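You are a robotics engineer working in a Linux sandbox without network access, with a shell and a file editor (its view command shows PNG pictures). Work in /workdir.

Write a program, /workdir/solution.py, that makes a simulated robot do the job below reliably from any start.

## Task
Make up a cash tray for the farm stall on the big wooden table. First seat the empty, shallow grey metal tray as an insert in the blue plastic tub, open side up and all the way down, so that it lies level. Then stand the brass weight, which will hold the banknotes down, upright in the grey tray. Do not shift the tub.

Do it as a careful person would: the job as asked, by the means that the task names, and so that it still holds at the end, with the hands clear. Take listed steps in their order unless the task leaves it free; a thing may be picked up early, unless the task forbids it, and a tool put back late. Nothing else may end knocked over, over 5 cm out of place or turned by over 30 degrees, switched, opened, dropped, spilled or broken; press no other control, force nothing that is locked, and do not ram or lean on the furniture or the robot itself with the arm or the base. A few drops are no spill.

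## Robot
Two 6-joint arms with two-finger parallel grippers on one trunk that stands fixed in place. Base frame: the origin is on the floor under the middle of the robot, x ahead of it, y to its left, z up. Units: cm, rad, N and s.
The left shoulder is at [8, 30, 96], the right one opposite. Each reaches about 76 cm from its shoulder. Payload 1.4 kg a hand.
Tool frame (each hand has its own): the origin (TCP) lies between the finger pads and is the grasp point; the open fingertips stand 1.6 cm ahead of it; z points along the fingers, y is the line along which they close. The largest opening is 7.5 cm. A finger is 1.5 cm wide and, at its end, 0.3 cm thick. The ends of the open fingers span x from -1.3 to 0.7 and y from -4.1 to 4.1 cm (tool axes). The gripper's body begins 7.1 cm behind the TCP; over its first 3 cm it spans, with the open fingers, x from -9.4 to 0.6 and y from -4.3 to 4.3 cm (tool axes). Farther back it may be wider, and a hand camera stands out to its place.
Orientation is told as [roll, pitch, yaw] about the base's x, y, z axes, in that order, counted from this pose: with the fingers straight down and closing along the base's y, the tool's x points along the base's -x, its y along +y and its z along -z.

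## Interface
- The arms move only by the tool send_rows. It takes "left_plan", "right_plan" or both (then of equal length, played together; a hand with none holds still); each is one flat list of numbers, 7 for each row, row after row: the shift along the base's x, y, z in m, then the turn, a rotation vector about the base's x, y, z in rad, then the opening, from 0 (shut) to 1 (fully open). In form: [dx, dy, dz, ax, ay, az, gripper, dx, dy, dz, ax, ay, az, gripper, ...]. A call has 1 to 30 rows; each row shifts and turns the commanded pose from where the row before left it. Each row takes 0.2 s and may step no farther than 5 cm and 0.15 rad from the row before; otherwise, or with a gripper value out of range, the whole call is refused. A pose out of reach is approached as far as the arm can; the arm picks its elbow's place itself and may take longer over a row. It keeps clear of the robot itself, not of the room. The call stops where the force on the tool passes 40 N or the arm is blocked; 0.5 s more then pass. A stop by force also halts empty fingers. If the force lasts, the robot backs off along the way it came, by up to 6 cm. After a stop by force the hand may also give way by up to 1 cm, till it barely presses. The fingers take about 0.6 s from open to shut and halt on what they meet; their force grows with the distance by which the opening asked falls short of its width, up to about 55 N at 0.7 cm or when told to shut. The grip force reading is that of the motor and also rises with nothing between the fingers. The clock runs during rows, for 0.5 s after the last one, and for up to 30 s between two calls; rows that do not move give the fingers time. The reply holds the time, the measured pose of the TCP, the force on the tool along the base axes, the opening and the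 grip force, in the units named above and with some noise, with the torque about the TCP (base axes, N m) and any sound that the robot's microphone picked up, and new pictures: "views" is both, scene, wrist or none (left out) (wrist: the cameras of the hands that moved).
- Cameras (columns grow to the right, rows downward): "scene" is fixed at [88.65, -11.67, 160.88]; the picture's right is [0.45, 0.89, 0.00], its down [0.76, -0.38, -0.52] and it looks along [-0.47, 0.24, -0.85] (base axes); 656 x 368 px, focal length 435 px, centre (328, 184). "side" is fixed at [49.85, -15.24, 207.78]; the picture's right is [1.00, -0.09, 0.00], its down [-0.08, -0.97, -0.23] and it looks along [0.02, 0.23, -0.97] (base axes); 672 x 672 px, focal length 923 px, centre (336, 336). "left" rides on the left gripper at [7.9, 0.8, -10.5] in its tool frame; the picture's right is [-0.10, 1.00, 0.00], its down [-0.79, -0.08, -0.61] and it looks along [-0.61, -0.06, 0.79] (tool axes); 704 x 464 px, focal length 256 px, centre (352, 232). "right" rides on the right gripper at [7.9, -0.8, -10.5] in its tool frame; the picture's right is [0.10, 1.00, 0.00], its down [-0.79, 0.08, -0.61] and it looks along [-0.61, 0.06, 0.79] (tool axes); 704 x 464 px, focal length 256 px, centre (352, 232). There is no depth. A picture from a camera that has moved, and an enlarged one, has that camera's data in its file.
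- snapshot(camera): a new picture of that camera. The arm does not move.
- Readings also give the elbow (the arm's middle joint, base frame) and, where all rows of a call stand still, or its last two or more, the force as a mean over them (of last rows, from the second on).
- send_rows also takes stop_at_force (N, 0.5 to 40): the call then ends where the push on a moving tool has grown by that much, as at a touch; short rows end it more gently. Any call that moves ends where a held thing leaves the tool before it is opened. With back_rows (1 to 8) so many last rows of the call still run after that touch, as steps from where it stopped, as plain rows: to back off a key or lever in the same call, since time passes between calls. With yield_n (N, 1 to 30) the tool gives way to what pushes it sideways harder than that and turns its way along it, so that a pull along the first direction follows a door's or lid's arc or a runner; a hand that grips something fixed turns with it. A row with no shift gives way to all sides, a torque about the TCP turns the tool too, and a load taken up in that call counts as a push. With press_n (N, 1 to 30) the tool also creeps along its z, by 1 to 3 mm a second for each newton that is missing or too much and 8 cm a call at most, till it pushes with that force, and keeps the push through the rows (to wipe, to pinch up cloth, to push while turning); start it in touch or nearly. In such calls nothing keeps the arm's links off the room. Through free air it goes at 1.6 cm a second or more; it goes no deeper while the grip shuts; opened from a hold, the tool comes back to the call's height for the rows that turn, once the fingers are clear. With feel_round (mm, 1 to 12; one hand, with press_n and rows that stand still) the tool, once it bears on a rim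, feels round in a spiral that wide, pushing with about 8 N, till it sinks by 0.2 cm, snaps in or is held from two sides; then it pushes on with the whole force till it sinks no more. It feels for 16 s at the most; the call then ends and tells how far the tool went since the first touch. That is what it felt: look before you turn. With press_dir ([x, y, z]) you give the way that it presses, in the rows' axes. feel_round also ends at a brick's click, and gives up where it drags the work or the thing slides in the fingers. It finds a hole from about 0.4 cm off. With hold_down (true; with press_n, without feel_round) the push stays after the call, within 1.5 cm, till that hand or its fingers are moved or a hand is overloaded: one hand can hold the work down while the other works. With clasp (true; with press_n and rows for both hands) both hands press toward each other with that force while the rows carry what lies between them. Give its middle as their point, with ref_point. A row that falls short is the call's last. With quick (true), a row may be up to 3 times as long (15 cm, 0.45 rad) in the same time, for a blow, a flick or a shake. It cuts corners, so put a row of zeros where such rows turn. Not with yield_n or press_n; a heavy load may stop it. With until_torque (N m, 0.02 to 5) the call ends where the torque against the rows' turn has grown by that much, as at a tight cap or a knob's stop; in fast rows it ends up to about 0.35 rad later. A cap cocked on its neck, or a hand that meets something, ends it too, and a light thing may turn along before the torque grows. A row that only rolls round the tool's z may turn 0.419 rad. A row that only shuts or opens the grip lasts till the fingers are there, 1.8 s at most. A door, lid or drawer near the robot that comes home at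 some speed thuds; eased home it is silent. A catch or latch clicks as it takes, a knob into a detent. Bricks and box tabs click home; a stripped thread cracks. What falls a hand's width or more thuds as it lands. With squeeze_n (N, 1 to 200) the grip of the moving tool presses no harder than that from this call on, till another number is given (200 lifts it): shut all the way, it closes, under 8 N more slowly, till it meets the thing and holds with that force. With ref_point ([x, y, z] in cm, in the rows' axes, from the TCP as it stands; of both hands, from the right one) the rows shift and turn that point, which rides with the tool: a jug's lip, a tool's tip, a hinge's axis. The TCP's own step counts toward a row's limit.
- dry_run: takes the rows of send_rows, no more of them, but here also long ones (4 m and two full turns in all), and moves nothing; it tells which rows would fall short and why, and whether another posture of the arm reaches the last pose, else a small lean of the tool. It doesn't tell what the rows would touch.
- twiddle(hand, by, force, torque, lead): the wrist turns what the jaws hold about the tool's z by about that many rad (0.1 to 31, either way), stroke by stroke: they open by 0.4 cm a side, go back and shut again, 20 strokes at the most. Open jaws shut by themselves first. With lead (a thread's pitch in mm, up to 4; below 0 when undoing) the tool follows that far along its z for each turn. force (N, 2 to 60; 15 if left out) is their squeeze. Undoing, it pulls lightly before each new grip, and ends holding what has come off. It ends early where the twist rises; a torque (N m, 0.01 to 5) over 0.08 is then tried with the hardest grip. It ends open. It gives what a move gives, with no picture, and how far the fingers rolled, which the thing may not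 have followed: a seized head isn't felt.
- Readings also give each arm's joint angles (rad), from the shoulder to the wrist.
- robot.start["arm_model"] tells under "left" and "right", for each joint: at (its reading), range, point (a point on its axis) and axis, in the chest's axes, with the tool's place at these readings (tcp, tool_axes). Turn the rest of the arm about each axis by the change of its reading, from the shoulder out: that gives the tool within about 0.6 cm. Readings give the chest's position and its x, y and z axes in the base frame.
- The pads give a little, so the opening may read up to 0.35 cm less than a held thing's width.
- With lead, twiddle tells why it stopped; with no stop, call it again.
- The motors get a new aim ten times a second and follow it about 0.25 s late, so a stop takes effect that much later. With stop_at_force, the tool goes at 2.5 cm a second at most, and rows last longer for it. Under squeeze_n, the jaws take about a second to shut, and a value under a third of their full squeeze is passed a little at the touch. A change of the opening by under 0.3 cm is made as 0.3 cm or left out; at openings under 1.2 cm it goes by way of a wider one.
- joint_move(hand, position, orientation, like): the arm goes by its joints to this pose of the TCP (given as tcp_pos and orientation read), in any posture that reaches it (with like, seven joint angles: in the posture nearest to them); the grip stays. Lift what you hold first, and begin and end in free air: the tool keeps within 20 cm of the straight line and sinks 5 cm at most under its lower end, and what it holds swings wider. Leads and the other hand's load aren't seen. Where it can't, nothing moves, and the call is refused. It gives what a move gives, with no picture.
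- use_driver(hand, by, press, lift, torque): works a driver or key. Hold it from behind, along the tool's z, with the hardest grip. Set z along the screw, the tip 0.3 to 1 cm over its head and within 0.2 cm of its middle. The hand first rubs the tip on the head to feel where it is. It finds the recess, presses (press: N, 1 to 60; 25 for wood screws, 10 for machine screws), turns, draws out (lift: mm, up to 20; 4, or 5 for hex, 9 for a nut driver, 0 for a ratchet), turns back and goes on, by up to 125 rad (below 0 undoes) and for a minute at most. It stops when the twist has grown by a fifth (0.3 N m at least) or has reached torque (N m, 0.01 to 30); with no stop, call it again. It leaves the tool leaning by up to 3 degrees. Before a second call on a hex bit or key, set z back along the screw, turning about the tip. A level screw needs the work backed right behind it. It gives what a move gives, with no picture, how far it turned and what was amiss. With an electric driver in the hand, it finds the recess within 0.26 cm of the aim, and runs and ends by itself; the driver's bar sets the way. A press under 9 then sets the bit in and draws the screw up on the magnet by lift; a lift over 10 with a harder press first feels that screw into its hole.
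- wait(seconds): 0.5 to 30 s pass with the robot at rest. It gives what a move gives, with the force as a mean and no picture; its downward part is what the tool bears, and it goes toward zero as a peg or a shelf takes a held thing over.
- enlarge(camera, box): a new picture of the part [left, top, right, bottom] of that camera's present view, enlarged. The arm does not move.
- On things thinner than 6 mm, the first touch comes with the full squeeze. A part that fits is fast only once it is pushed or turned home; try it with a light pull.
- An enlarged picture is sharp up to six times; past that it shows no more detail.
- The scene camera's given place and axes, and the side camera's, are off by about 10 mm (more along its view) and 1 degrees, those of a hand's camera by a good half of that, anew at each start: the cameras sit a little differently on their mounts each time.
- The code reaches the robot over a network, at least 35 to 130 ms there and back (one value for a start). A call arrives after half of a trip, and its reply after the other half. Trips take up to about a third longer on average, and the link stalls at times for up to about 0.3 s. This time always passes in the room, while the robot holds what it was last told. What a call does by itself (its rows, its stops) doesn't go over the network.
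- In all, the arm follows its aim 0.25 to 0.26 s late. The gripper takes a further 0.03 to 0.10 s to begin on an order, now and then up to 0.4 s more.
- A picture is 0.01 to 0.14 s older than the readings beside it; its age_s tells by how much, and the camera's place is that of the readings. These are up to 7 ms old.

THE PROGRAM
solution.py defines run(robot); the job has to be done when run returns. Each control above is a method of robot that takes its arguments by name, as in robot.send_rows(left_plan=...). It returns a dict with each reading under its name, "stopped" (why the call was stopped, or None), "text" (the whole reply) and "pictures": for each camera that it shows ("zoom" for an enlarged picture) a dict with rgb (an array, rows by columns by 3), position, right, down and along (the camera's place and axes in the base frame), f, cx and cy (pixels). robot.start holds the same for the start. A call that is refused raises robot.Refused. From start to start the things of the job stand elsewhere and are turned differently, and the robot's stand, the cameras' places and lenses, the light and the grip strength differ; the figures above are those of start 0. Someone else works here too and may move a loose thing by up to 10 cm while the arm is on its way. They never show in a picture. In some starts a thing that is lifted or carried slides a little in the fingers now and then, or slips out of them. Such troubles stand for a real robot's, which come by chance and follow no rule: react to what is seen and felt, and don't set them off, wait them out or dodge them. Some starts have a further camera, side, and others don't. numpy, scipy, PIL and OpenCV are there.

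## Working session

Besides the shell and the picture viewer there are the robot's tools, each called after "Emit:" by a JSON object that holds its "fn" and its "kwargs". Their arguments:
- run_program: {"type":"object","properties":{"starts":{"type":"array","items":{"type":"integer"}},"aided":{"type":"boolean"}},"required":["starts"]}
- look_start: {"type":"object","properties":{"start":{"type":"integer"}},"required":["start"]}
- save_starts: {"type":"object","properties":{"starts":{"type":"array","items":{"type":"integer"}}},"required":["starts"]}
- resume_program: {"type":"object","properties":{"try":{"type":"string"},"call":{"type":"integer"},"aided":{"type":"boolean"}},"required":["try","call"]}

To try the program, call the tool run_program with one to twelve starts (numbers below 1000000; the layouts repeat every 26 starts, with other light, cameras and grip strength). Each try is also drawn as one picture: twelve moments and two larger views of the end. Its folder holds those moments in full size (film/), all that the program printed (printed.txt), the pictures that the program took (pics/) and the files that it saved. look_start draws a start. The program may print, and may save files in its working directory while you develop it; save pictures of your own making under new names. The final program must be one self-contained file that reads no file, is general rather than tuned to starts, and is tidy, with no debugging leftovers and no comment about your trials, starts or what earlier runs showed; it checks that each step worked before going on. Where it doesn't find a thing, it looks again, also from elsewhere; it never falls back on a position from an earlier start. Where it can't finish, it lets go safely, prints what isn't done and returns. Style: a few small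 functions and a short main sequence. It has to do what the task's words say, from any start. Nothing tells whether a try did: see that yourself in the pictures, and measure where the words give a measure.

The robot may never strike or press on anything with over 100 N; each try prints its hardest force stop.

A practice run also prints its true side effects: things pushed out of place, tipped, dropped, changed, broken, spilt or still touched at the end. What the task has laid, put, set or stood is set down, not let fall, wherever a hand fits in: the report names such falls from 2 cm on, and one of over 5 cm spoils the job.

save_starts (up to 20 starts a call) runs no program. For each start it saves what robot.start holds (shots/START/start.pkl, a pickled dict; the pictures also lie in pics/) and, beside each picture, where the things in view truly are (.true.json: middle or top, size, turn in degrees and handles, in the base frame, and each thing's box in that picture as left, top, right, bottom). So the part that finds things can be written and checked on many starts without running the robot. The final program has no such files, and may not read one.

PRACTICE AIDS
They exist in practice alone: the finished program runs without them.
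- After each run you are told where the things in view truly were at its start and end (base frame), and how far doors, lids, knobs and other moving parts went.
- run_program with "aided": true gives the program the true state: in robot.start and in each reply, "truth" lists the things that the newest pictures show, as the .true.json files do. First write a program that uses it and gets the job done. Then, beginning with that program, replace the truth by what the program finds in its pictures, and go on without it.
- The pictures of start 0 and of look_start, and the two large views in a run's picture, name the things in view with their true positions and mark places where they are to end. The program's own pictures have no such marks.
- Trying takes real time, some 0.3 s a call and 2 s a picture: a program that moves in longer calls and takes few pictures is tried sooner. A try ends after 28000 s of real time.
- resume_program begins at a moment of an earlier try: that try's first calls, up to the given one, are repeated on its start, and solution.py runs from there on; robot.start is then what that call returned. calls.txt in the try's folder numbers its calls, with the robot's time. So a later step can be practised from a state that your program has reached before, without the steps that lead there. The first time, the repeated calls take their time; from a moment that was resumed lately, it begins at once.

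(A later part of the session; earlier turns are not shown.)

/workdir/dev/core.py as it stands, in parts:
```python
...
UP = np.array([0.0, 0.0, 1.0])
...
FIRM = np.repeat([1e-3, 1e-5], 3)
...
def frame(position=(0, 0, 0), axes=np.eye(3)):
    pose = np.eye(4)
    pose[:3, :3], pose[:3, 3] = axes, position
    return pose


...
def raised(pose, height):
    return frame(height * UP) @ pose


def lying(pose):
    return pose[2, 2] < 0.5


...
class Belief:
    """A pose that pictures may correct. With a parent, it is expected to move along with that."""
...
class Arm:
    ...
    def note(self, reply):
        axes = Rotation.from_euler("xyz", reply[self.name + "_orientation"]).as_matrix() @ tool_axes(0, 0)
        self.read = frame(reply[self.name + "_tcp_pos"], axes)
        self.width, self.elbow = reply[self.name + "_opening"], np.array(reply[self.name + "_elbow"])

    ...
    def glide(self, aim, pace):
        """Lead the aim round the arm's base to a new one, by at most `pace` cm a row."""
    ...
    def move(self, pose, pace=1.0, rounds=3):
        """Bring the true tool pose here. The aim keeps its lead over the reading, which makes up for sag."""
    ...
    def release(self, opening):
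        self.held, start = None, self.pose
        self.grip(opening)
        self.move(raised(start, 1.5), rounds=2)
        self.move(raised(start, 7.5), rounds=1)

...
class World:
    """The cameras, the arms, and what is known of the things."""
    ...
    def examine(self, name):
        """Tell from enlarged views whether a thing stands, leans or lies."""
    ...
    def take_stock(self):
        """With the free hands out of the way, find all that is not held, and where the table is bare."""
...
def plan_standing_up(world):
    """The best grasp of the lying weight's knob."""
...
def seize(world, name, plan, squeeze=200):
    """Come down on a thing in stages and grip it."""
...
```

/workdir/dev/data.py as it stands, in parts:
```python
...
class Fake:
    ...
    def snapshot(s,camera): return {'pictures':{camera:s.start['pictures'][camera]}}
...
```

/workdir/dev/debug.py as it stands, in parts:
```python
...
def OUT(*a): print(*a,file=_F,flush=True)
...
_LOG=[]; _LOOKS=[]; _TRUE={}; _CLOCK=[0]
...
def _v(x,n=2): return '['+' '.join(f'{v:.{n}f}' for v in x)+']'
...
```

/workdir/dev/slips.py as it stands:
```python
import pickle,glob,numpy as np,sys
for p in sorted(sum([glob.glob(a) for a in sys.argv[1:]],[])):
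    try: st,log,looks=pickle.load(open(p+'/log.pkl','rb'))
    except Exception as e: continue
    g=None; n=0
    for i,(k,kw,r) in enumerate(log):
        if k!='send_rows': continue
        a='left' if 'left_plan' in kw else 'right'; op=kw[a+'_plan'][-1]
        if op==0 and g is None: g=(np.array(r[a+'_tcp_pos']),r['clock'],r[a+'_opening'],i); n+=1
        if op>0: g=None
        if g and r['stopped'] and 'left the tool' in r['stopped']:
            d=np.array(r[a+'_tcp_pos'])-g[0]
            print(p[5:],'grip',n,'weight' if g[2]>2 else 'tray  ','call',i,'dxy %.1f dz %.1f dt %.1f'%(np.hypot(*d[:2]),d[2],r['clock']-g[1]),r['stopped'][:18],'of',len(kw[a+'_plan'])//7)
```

View /workdir/runs/015_start61/film.png

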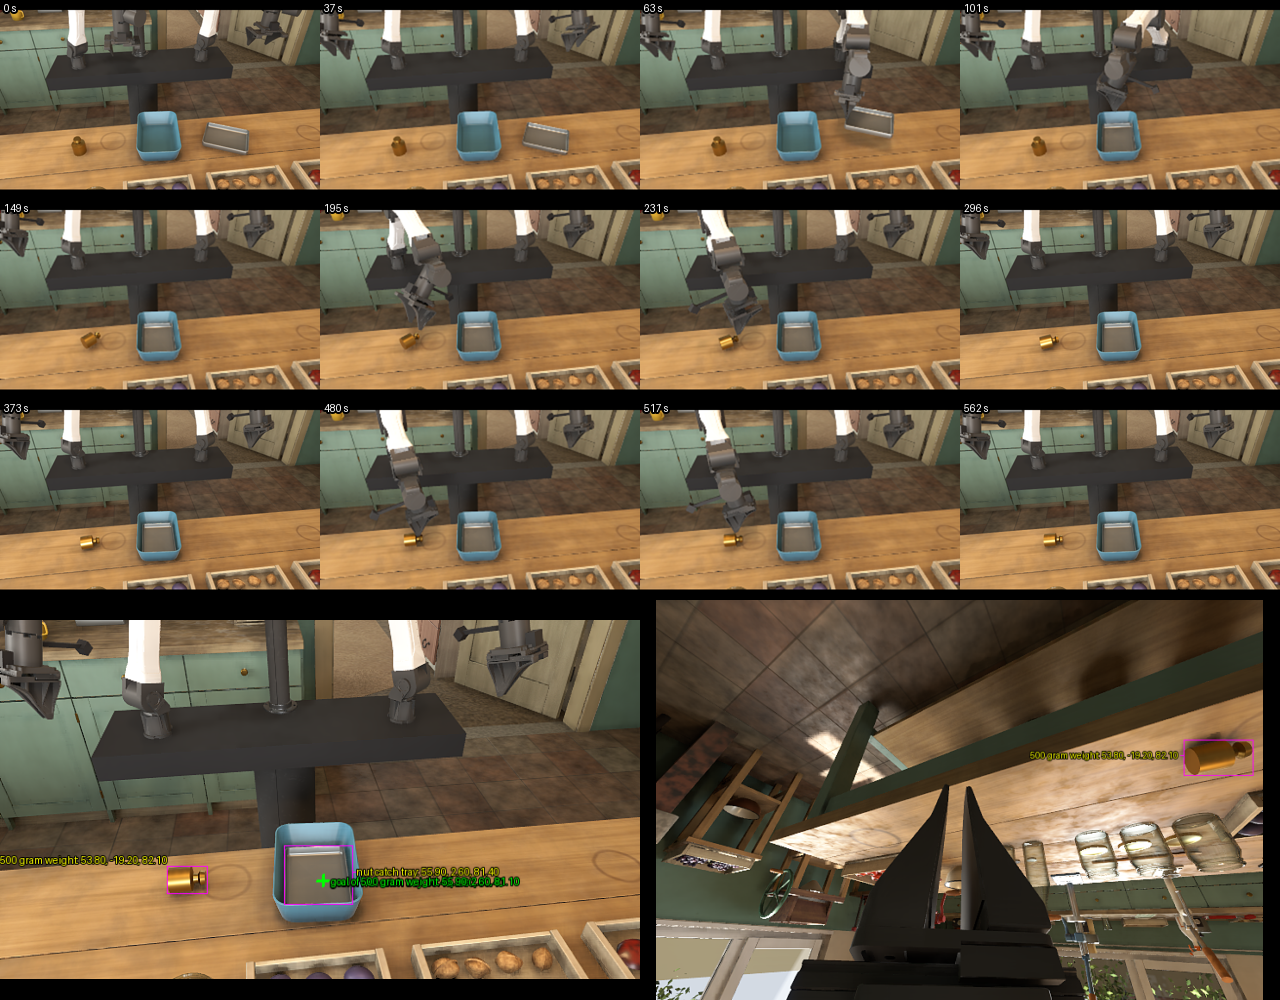

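```bash
cd /workdir; cat dev/resume.py; sed -n 125,140p runs/015_start61/calls.txt | cut -c1-150; cat runs/012_start36/out.txt | grep -A22 "standup" | cut -c1-150; python dev/slips.py 'runs/01[0135]*'
```

```text
def _unpack(r):
    r=dict(r)
    if r.get('pictures'): r['pictures']={k:dict(p,rgb=cv2.imdecode(p['rgb'],1)) for k,p in r['pictures'].items()}
    return r
def _run(robot):
    st,log,looks=pickle.load(open('/workdir/runs/011_start36/log.pkl','rb'))
    robot.start=_unpack(st); w=World(robot); S=looks[18][1]
    w.cameras={n:Belief(p,FIRM) for n,p in S['cams'].items()}
    r=robot.wait(seconds=0.5)
    for A,d in zip(w.arms,S['arms']):
        A.__dict__.update({k:d[k] for k in('shift','twist','seen_at','mount','given_mount')}); A.note(r); A.aim=A.read; A.opening=A.width
    w.take_stock(); w.examine('weight')
    bring(w,'weight')
    for a in w.arms: a.park()
125 142.0 s send_rows
126 142.8 s send_rows
127 144.7 s send_rows
128 148.6 s send_rows
129 149.4 s send_rows
130 149.5 s snapshot
131 149.6 s snapshot
132 150.8 s enlarge
133 150.9 s enlarge
134 156.1 s send_rows
135 156.9 s send_rows
136 156.9 s enlarge
137 157.1 s enlarge
138 157.2 s snapshot
139 160.0 s send_rows
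140 160.8 s send_rows
PLAN standup right r=44.2 yaw,lean,tilt=[-6 42 0] m=19.8
   move right z=91.0 calls 1 err [-0.53 -0.19 -0.08][-0.1 0.6 0.3] lead [0.53 0.19 0.08][0.1 -0.6 -0.3] m 16.9
   move right z=90.3 calls 2 err [0.20 0.07 0.17][0.1 -0.4 -0.0] lead [-0.05 0.03 -0.42][-0.2 0.7 -0.2] m 17.1
 LOOK 0 call 11 t=218.3 cpu 3.0 right tub:0.83/0.89/0.80 tray:0.76/0.52/0.73 weight:0.71/0.68/0.70 hand+[0.28 -0.12 -0.03][-1.1 0.2 0.2] w=5.8
      tray [59.25 7.46 80.40] yaw 23.5 tilt 0.0 | err [0.55 -0.04 0.00] yaw 0.5 T tilt 0
      weight [51.72 -9.06 82.15] yaw -161.5 tilt 90.0 | err [0.72 -0.20 -0.05] yaw -89.5 T tilt 90
   move right z=87.3 calls 2 err [-0.07 -0.08 -0.08][-0.2 0.1 -0.2] lead [-0.10 0.17 -0.46][0.0 0.5 0.2] m 18.9
 LOOK 1 call 16 t=223.7 cpu 2.9 right tub:0.83/0.89/0.80 tray:0.76/0.52/0.49 weight:0.72/0.64/0.63 hand+[-0.04 -0.07 -0.01][-0.0 0.2 -0.0] w=5.8
      tray [59.25 7.45 80.40] yaw 23.5 tilt 0.0 | err [0.55 -0.05 0.00] yaw 0.5 T tilt 0
      weight [51.73 -9.09 82.15] yaw -160.0 tilt 90.0 | err [0.73 -0.21 -0.05] yaw -88.0 T tilt 90
   move right z=82.8 calls 1 err [0.07 0.12 0.03][0.1 -0.1 0.3] lead [-0.17 0.05 -0.48][-0.2 0.4 -0.1] m 20.2
 LOOK 2 call 20 t=228.5 cpu 2.7 right tub:0.83/0.89/0.70 tray:0.76/0.52/0.00 weight:0.72/0.65/0.77 hand+[-0.09 -0.10 -0.01][0.2 0.1 -0.1] w=5.8
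      tray [59.25 7.45 80.40] yaw 23.5 tilt 0.0 | err [0.55 -0.05 0.00] yaw 0.5 T tilt 0
      weight [51.74 -9.09 82.15] yaw -160.8 tilt 90.0 | err [0.74 -0.21 -0.05] yaw -88.8 T tilt 90
   move right z=82.8 calls 0 err [-0.04 0.02 0.02][0.3 -0.0 0.1] lead [-0.15 0.05 -0.50][-0.2 0.4 -0.1] m 20.2
   grip 0 -> 2.56 drift [-0.11 -0.10 -0.25][-0.2 0.1 -0.1] at z=82.59
   move right z=83.6 calls 4 err [-0.09 -0.13 0.02][-0.2 0.4 -0.2] lead [1.41 0.82 1.96][1.9 -4.1 0.1] m 19.5
   move right z=85.2 calls 3 err [0.28 0.09 0.30][0.1 -0.3 -0.0] lead [0.75 0.46 1.42][1.4 -2.5 0.5] m 18.0
   move right z=87.0 calls 3 err [0.07 0.02 -0.15][-0.1 0.3 0.3] lead [2.32 0.95 2.78][2.6 -6.2 -0.3] m 15.3
   move right z=86.0 calls 2 err [0.10 0.08 0.04][0.3 -0.6 -0.1] lead [1.82 0.63 2.03][1.9 -4.8 -0.6] m 16.0
   grip 5.8 -> 5.84 drift [0.00 0.00 -0.01][0.0 0.0 0.0] at z=85.97
   move right z=87.5 calls 2 err [0.18 0.13 0.22][0.2 -0.2 0.1] lead [0.21 0.11 0.81][0.4 -0.8 -0.2] m 15.6
   move right z=93.5 calls 1 err [0.03 -0.05 -0.03][0.2 -0.2 0.0] lead [0.18 0.16 0.84][0.2 -0.6 -0.2] m 13.2
010_start0 grip 4 weight call 263 dxy 1.8 dz 6.7 dt 7.4 stopped in row 4 ( of 4
010_start0 grip 5 weight call 301 dxy 1.6 dz 7.4 dt 8.4 stopped in row 1 ( of 2
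011_start26 grip 2 weight call 143 dxy 7.9 dz 14.2 dt 17.3 stopped in row 5 ( of 8
011_start26 grip 3 weight call 185 dxy 2.1 dz 11.9 dt 11.7 stopped in row 5 ( of 5
011_start27 grip 1 tray   call 48 dxy 0.2 dz 3.4 dt 7.3 stopped in row 1 ( of 1
011_start27 grip 3 weight call 168 dxy 2.2 dz 7.1 dt 7.1 stopped in row 1 ( of 3
011_start30 grip 1 tray   call 62 dxy 0.7 dz 3.8 dt 6.4 stopped in row 3 ( of 3
011_start30 grip 5 weight call 342 dxy 1.9 dz 6.3 dt 7.7 stopped in row 1 ( of 3
011_start36 grip 2 weight call 165 dxy 1.8 dz 12.9 dt 12.1 stopped in row 5 ( of 5
011_start37 grip 5 weight call 293 dxy 1.6 dz 6.4 dt 8.1 stopped in row 1 ( of 2
013_start55 grip 2 tray   call 111 dxy 0.2 dz 8.5 dt 9.9 stopped in row 1 ( of 1
013_start64 grip 1 tray   call 43 dxy 14.0 dz 9.8 dt 15.5 stopped in row 10  of 10
015_start56 grip 2 weight call 148 dxy 9.5 dz 12.7 dt 14.6 stopped in row 6 ( of 10
015_start58 grip 1 tray   call 53 dxy 0.1 dz 3.2 dt 6.1 stopped in row 3 ( of 3
015_start60 grip 1 tray   call 63 dxy 0.7 dz 8.5 dt 9.8 stopped in row 5 ( of 5
015_start61 grip 2 weight call 122 dxy 2.0 dz 10.8 dt 10.5 stopped in row 5 ( of 5
015_start61 grip 3 weight call 153 dxy 0.1 dz 1.1 dt 1.9 stopped in row 2 ( of 2
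015_start61 grip 5 weight call 214 dxy 0.2 dz 1.2 dt 2.6 stopped in row 2 ( of 2
015_start61 grip 6 weight call 242 dxy 0.3 dz 1.0 dt 2.6 stopped in row 2 ( of 2
015_start61 grip 7 weight call 272 dxy 0.4 dz 0.9 dt 2.8 stopped in row 2 ( of 2
015_start61 grip 8 weight call 309 dxy 1.7 dz 4.4 dt 7.1 stopped in row 1 ( of 3
015_start61 grip 9 weight call 345 dxy 1.4 dz 3.5 dt 6.9 stopped in row 1 ( of 1
015_start61 grip 10 weight call 384 dxy 3.0 dz 5.5 dt 7.8 stopped in row 3 ( of 3
015_start61 grip 11 weight call 413 dxy 0.5 dz 1.0 dt 2.6 stopped in row 2 ( of 2
015_start61 grip 12 weight call 446 dxy 1.3 dz 3.5 dt 6.3 stopped in row 1 ( of 1
015_start61 grip 13 weight call 475 dxy 0.3 dz 0.8 dt 2.4 stopped in row 2 ( of 2
015_start62 grip 1 tray   call 52 dxy 0.4 dz 7.8 dt 11.4 stopped in row 5 ( of 5
015_start62 grip 2 tray   call 83 dxy 0.2 dz 3.6 dt 5.5 stopped in row 3 ( of 3
015_start62 grip 3 tray   call 128 dxy 12.4 dz 9.9 dt 16.4 stopped in row 8 ( of 10
015_start63 grip 2 weight call 156 dxy 25.3 dz 6.7 dt 37.1 stopped in row 3 ( of 3
```

```bash
cd /workdir; cat > dev/resume.py <<'E'

def _unpack(r):
    r=dict(r)
    if r.get('pictures'): r['pictures']={k:dict(p,rgb=cv2.imdecode(p['rgb'],1)) for k,p in r['pictures'].items()}
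    return r
def _resumed(robot,path,n):
    st,log,looks=pickle.load(open(f'/workdir/runs/{path}/log.pkl','rb'))
    robot.start=_unpack(st); w=World(robot); S=looks[n][1]
    w.cameras={n:Belief(p,FIRM) for n,p in S['cams'].items()}
    r=robot.wait(seconds=0.5)
    for A,d in zip(w.arms,S['arms']):
        A.__dict__.update({k:d[k] for k in('shift','twist','seen_at','mount','given_mount')}); A.note(r); A.aim=A.read; A.opening=A.width
    return w
def _peek(w,arm,label):
    w.robot.snapshot(camera='scene'); T=_TRUE['500 gram weight']
    OUT(f"   PEEK {label} centre {T['centre']} tilt {T.get('tilt')} tcp {_v(arm.pose[:3,3])} width {arm.width} force {_LOG[-2][2].get(arm.name+'_finger_force')}")
E
cat > dev/exp1.py <<'E'

def _run(robot):
    w=_resumed(robot,'015_start61',14)
    for squeeze in (200,35,22,14,10):
        w.take_stock(); w.examine('weight')
        if not lying(w.things['weight'].pose): break
        OUT('=== squeeze',squeeze)
        try:
            plan, pose = plan_standing_up(w), w.things["weight"].pose
            seize(w, "weight", plan, squeeze=squeeze)
            arm, start = plan.arm, plan.arm.pose
            _peek(w,arm,'gripped')
            path=((0.3, 1.0, 4), (1.3, 2.6, 3), (3.3, 4.4, 5))
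            for back, up, rounds in path+path[1::-1]+((0,0,3),):
                arm.move(frame(up * UP - back * pose[:3, 2]) @ start, rounds=rounds); _peek(w,arm,f'{back} {up}')
            arm.glide(raised(arm.read, -0.3), pace=0.7)
            arm.release(5.8)
        except Trouble as e: OUT('TROUBLE',e)
E
cat dev/core.py dev/debug.py dev/resume.py dev/exp1.py > solution.py; grep -A12 "PLAN weight" runs/015_start63/out.txt | cut -c1-150 | tail -14;  grep -B12 -A12 "slipped" runs/015_start63/out.txt | cut -c1-150
```

```text
--
PLAN weight call 201 right tcp [0.1 -0.0 2.1] r=57.7 yaw,lean,tilt=[-14 35 0] m=3.3 -> rest [0.0 0.0 0.3] tip 0 cpu 0.1 r=56.2 yaw,lean,tilt=[-7 35 0]
   move right z=90.1 calls 3 err [0.02 0.08 0.09][-0.1 -0.2 0.1] lead [1.78 0.67 4.30][1.8 -6.9 0.6] m 4.6
 LOOK 24 call 207 t=221.7 cpu 3.3 right tub:0.83/0.72/0.84 tray:0.44/0.52/0.56 weight:0.57/0.00/0.68 hand+[0.12 -0.11 0.07][0.0 0.2 -0.4] w=4.21
      tray [59.76 -14.06 80.40] yaw 93.7 tilt 0.0 | err [0.66 -0.46 0.00] yaw 1.7 T tilt 0
      weight [59.90 -14.09 88.16] yaw 9.1 tilt 0.1 | err [0.40 -0.29 0.01] yaw -28.9 T tilt 1
      grasp [0.12 -0.01 -0.28][0.4 -0.4 -0.4]
   move right z=88.2 calls 2 err [-0.10 -0.04 0.04][0.0 -0.1 -0.1] lead [1.97 0.63 3.85][1.6 -6.8 0.6] m 5.6
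 LOOK 25 call 212 t=227.2 cpu 3.2 right tub:0.82/0.72/0.83 tray:0.36/0.53/0.60 weight:0.57/0.00/0.67 hand+[-0.05 -0.02 0.05][0.1 -0.1 -0.1] w=4.21
      tray [59.78 -14.01 80.40] yaw 93.4 tilt 0.0 | err [0.68 -0.41 0.00] yaw 1.4 T tilt 0
      weight [59.61 -14.12 86.19] yaw 9.4 tilt 0.2 | err [0.40 -0.32 0.04] yaw -28.6 T tilt 1
      grasp [0.13 -0.00 -0.29][0.4 -0.4 -0.4]
   move right z=85.6 calls 3 err [-0.17 -0.10 -0.36][-0.2 0.3 0.2] lead [2.09 0.66 2.72][1.7 -5.5 -0.0] m 6.1
 LOOK 26 call 218 t=233.8 cpu 3.3 right tub:0.80/0.73/0.81 tray:0.33/0.55/0.65 weight:0.50/0.00/0.62 hand+[0.04 -0.01 0.05][0.3 0.0 0.1] w=4.21
      grasp [0.81 -0.09 1.66][0.1 0.4 0.5]
   move right z=90.2 calls 3 err [0.03 -0.04 -0.56][-0.0 0.4 -0.1] lead [1.41 0.73 3.77][2.3 -6.1 -0.0] m 4.8
 LOOK 17 call 150 t=157.6 cpu 3.3 right tub:0.82/0.71/0.82 tray:0.42/0.56/0.52 weight:0.71/0.51/0.49 hand+[-0.05 -0.19 -0.15][-0.3 -0.2 -0.2] w=3.79
      tray [59.29 -14.03 80.40] yaw 92.7 tilt 0.0 | err [0.59 -0.43 0.00] yaw 1.7 T tilt 0
      weight [59.19 -14.34 85.35] yaw 19.3 tilt 0.4 | err [0.60 -0.43 0.20] yaw 57.3 T tilt 9
      grasp [0.80 -0.03 1.72][0.1 0.4 0.5]
   move right z=87.6 calls 3 err [0.02 0.04 0.52][0.2 -0.6 0.2] lead [1.79 0.70 2.70][1.7 -5.2 0.1] m 5.1
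 LOOK 18 call 156 t=163.6 cpu 3.0 right tub:0.82/0.72/0.82 tray:0.42/0.60/0.61 weight:0.72/0.48/0.53 hand+[-0.05 -0.01 0.04][0.2 -0.2 -0.2] w=3.79
      tray [59.31 -14.01 80.40] yaw 93.0 tilt 0.0 | err [0.61 -0.41 0.00] yaw 2.0 T tilt 0
      weight [59.31 -13.97 84.02] yaw 20.7 tilt 0.8 | err [0.57 -0.49 0.17] yaw 56.7 T tilt 9
      grasp [0.80 -0.05 1.74][0.2 0.4 0.5]
   STOPPED stopped in row 3 (right hand): the held thing left the tool; the commanded pose is now the measured one
PRINT the weight slipped out of the fingers; looking again
   grip 1.0 -> 1.0 drift [-0.11 -0.05 -0.10][-0.1 0.3 0.0] at z=88.75
   move right z=90.3 calls 2 err [-0.04 0.07 -0.30][-0.0 0.4 0.1] lead [0.20 -0.07 1.00][0.4 -1.2 -0.0] m 4.9
   move right z=96.3 calls 1 err [0.23 -0.10 0.71][0.4 -0.8 -0.2] lead [-0.03 0.03 0.29][-0.0 -0.4 0.2] m 2.5
   move right z=100.0 calls 2 err [-0.30 0.02 0.04][0.2 0.1 0.0] lead [0.16 -0.02 -0.12][0.2 -0.1 0.2] m 9.0
FIND call 165 tub [58.39 -13.50 80.00] yaw 91.6 tilt 0.0 | err [-0.41 -0.80 0.00] yaw -0.4 T tilt None
FIND call 165 tray [59.93 -14.47 80.40] yaw 91.8 tilt 0.0 | err [0.83 -0.87 0.00] yaw -0.2 T tilt 0
FIND call 165 weight [62.06 -15.45 80.75] yaw -0.1 tilt 0.0 | err [0.96 -0.95 -0.10] yaw -30.1 T tilt 0
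EXAMINE call 167 weight [61.59 -15.04 80.75] yaw 1.3 tilt 0.0 | err [0.49 -0.54 -0.10] yaw -28.7 T tilt 0 axis [0.00 0.00 1.00] cpu 1.2
PLAN weight call 167 right tcp [0.0 0.0 2.4] r=57.6 yaw,lean,tilt=[-14 35 0] m=5.4 -> rest [0.0 0.0 0.3] tip 0 cpu 0.2
   move right z=91.0 calls 1 err [0.10 0.30 0.43][0.6 -0.0 0.5] lead [-0.00 -0.17 -0.54][-0.4 0.1 -0.3] m 3.1
   move right z=90.7 calls 2 err [-0.07 -0.05 -0.50][-0.3 0.3 -0.3] lead [0.24 -0.18 0.50][-0.1 -0.9 0.0] m 3.4
 LOOK 19 call 173 t=187.2 cpu 2.9 right tub:0.80/0.73/0.89 tray:0.40/0.46/0.58 weight:0.65/0.53/0.68 hand+[-0.06 0.22 0.10][0.2 0.1 0.3] w=5.8
```

Emit:
{"fn": "resume_program", "kwargs": {"try": "015_start61", "call": 129, "aided": true}}

```text
start 61: the program ran to its end; ended at 220 s after 76 calls; force stops 0; side effects: none; picture: runs/016_start61/film.png
truly, at the start (base frame, cm): nut catch tray middle [57.7, 26.0, 81.0], turned 155.0 degrees; blue tray top [55.4, 2.6, 80.4], turned 176.0 degrees; 500 gram weight middle [56.7, -23.7, 83.0], turned -128.0 degrees; plastic tub middle [55.4, 2.6, 82.7], turned 176.0 degrees
truly, at the end (base frame, cm): nut catch tray middle [55.9, 2.6, 81.4], turned 86.0 degrees; blue tray top [55.4, 2.6, 80.4], turned 176.0 degrees; 500 gram weight middle [57.8, -24.5, 83.0], turned -125.0 degrees
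```

```bash
cd /workdir; grep -E "===|PEEK|TROUBLE|PLAN|EXAM|grip|STOP|Error|move" runs/016_start61/out.txt | cut -c1-170
```

```text
EXAMINE call 5 weight [55.85 -22.69 82.15] yaw 128.8 tilt 90.0 | err [0.60 -0.39 -0.05] yaw 89.8 T tilt 90 axis [-0.63 0.78 0.00] cpu 0.9
=== squeeze 200
PLAN standup right r=47.5 yaw,lean,tilt=[-66 42 5] m=11.8
   move right z=91.0 calls 1 err [-0.30 0.02 -0.13][0.9 -0.2 0.1] lead [0.30 -0.02 0.13][-0.9 0.2 -0.1] m 9.0
   move right z=90.3 calls 1 err [-0.02 -0.08 -0.04][-0.1 0.1 -0.0] lead [0.32 0.05 0.17][-0.9 0.1 -0.1] m 8.8
   move right z=87.3 calls 3 err [-0.03 0.06 -0.26][0.2 0.3 -0.1] lead [0.07 0.17 0.01][-0.3 0.3 0.3] m 10.1
   move right z=82.8 calls 2 err [-0.07 0.07 -0.10][-0.1 0.1 0.2] lead [0.01 -0.04 -0.30][-0.6 0.7 0.1] m 11.6
   move right z=82.8 calls 3 err [-0.19 -0.08 -0.38][-0.3 0.5 0.3] lead [0.34 -0.08 0.96][0.2 -0.8 -0.4] m 12.0
   grip 0 -> 2.37 drift [-0.09 -0.08 0.24][-0.0 0.1 -0.2] at z=82.68
   PEEK gripped centre [53.3, -20.1, 82.2] tilt 90 tcp [51.42 -18.17 82.68] width 2.37 force 54.0
   STOPPED stopped in row 1 (right hand): the held thing left the tool; the commanded pose is now the measured one
TROUBLE the weight slipped out of the fingers
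   grip 1.0 -> 0.99 drift [-0.05 0.14 -0.07][0.2 0.1 0.1] at z=84.13
   move right z=85.7 calls 2 err [0.12 0.06 0.05][-0.0 -0.0 -0.1] lead [0.33 -0.08 0.97][0.2 -1.2 0.0] m 11.0
   move right z=91.7 calls 1 err [0.11 -0.01 0.04][-0.0 -0.0 -0.1] lead [0.22 -0.07 0.93][0.2 -1.2 0.2] m 8.8
   move right z=100.0 calls 2 err [-0.09 -0.03 0.35][-0.4 -0.2 -0.0] lead [0.06 0.06 -0.15][0.3 -0.4 0.1] m 8.6
EXAMINE call 38 weight [56.93 -23.17 82.15] yaw 132.9 tilt 90.0 | err [0.62 -0.41 -0.05] yaw 89.9 T tilt 90 axis [-0.68 0.73 0.00] cpu 0.9
=== squeeze 35
PLAN standup right r=48.1 yaw,lean,tilt=[-61 42 0] m=10.6
   move right z=91.0 calls 1 err [-0.26 0.16 0.18][1.1 0.1 0.4] lead [0.24 -0.08 -0.33][-0.6 -0.0 -0.3] m 8.0
   move right z=90.3 calls 2 err [0.03 -0.14 -0.01][-0.2 0.1 -0.1] lead [0.06 0.06 -0.60][-0.3 0.4 0.1] m 8.2
   move right z=87.3 calls 2 err [0.07 -0.03 0.04][-0.0 -0.0 -0.1] lead [-0.13 0.10 -0.92][0.2 0.6 0.3] m 9.5
   move right z=82.8 calls 1 err [0.02 -0.02 -0.11][0.3 -0.2 -0.1] lead [-0.14 0.04 -0.77][-0.1 0.8 0.4] m 11.0
   move right z=82.8 calls 3 err [-0.31 -0.17 -0.45][-0.3 0.9 0.0] lead [0.43 0.13 0.60][0.5 -1.1 -0.2] m 10.9
   grip 0 -> 2.49 drift [0.12 0.17 0.12][0.3 -0.3 -0.2] at z=82.49
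   PEEK gripped centre [54.1, -20.8, 82.1] tilt 90 tcp [52.35 -18.72 82.49] width 2.49 force 31.7
   move right z=83.5 calls 4 err [-0.09 0.03 -0.01][0.1 0.5 0.2] lead [1.07 -0.14 1.92][-0.3 -3.7 -0.6] m 10.4
   PEEK 0.3 1.0 centre [54.2, -20.9, 82.6] tilt 80 tcp [52.46 -18.91 83.48] width 2.49 force 32.1
   move right z=85.1 calls 1 err [0.15 0.04 0.04][0.2 -0.6 -0.1] lead [0.91 -0.20 1.88][-0.5 -3.0 -0.5] m 9.8
   PEEK 1.3 2.6 centre [54.8, -21.4, 83.4] tilt 57 tcp [53.39 -19.63 85.13] width 2.46 force 30.7
   STOPPED stopped in row 3 (right hand): the held thing left the tool; the commanded pose is now the measured one
TROUBLE the weight slipped out of the fingers
   grip 1.0 -> 0.99 drift [0.00 -0.01 0.01][0.0 0.0 0.0] at z=88.05
   move right z=89.5 calls 2 err [0.04 0.08 -0.01][-0.1 0.1 0.1] lead [0.15 0.01 0.92][0.4 -0.9 -0.1] m 8.0
   move right z=95.5 calls 1 err [0.13 -0.03 0.03][-0.0 -0.0 0.1] lead [0.02 0.04 0.89][0.4 -0.9 -0.2] m 5.4
   move right z=100.0 calls 2 err [-0.10 0.19 0.20][0.0 -0.2 0.0] lead [0.02 0.05 -0.26][0.5 0.4 0.3] m 8.4
EXAMINE call 76 weight [58.39 -24.88 80.00] yaw 3.2 tilt 0.0 | err [0.59 -0.38 -0.05] yaw -51.8 T tilt 0 axis [0.00 0.00 1.00] cpu 0.9
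```

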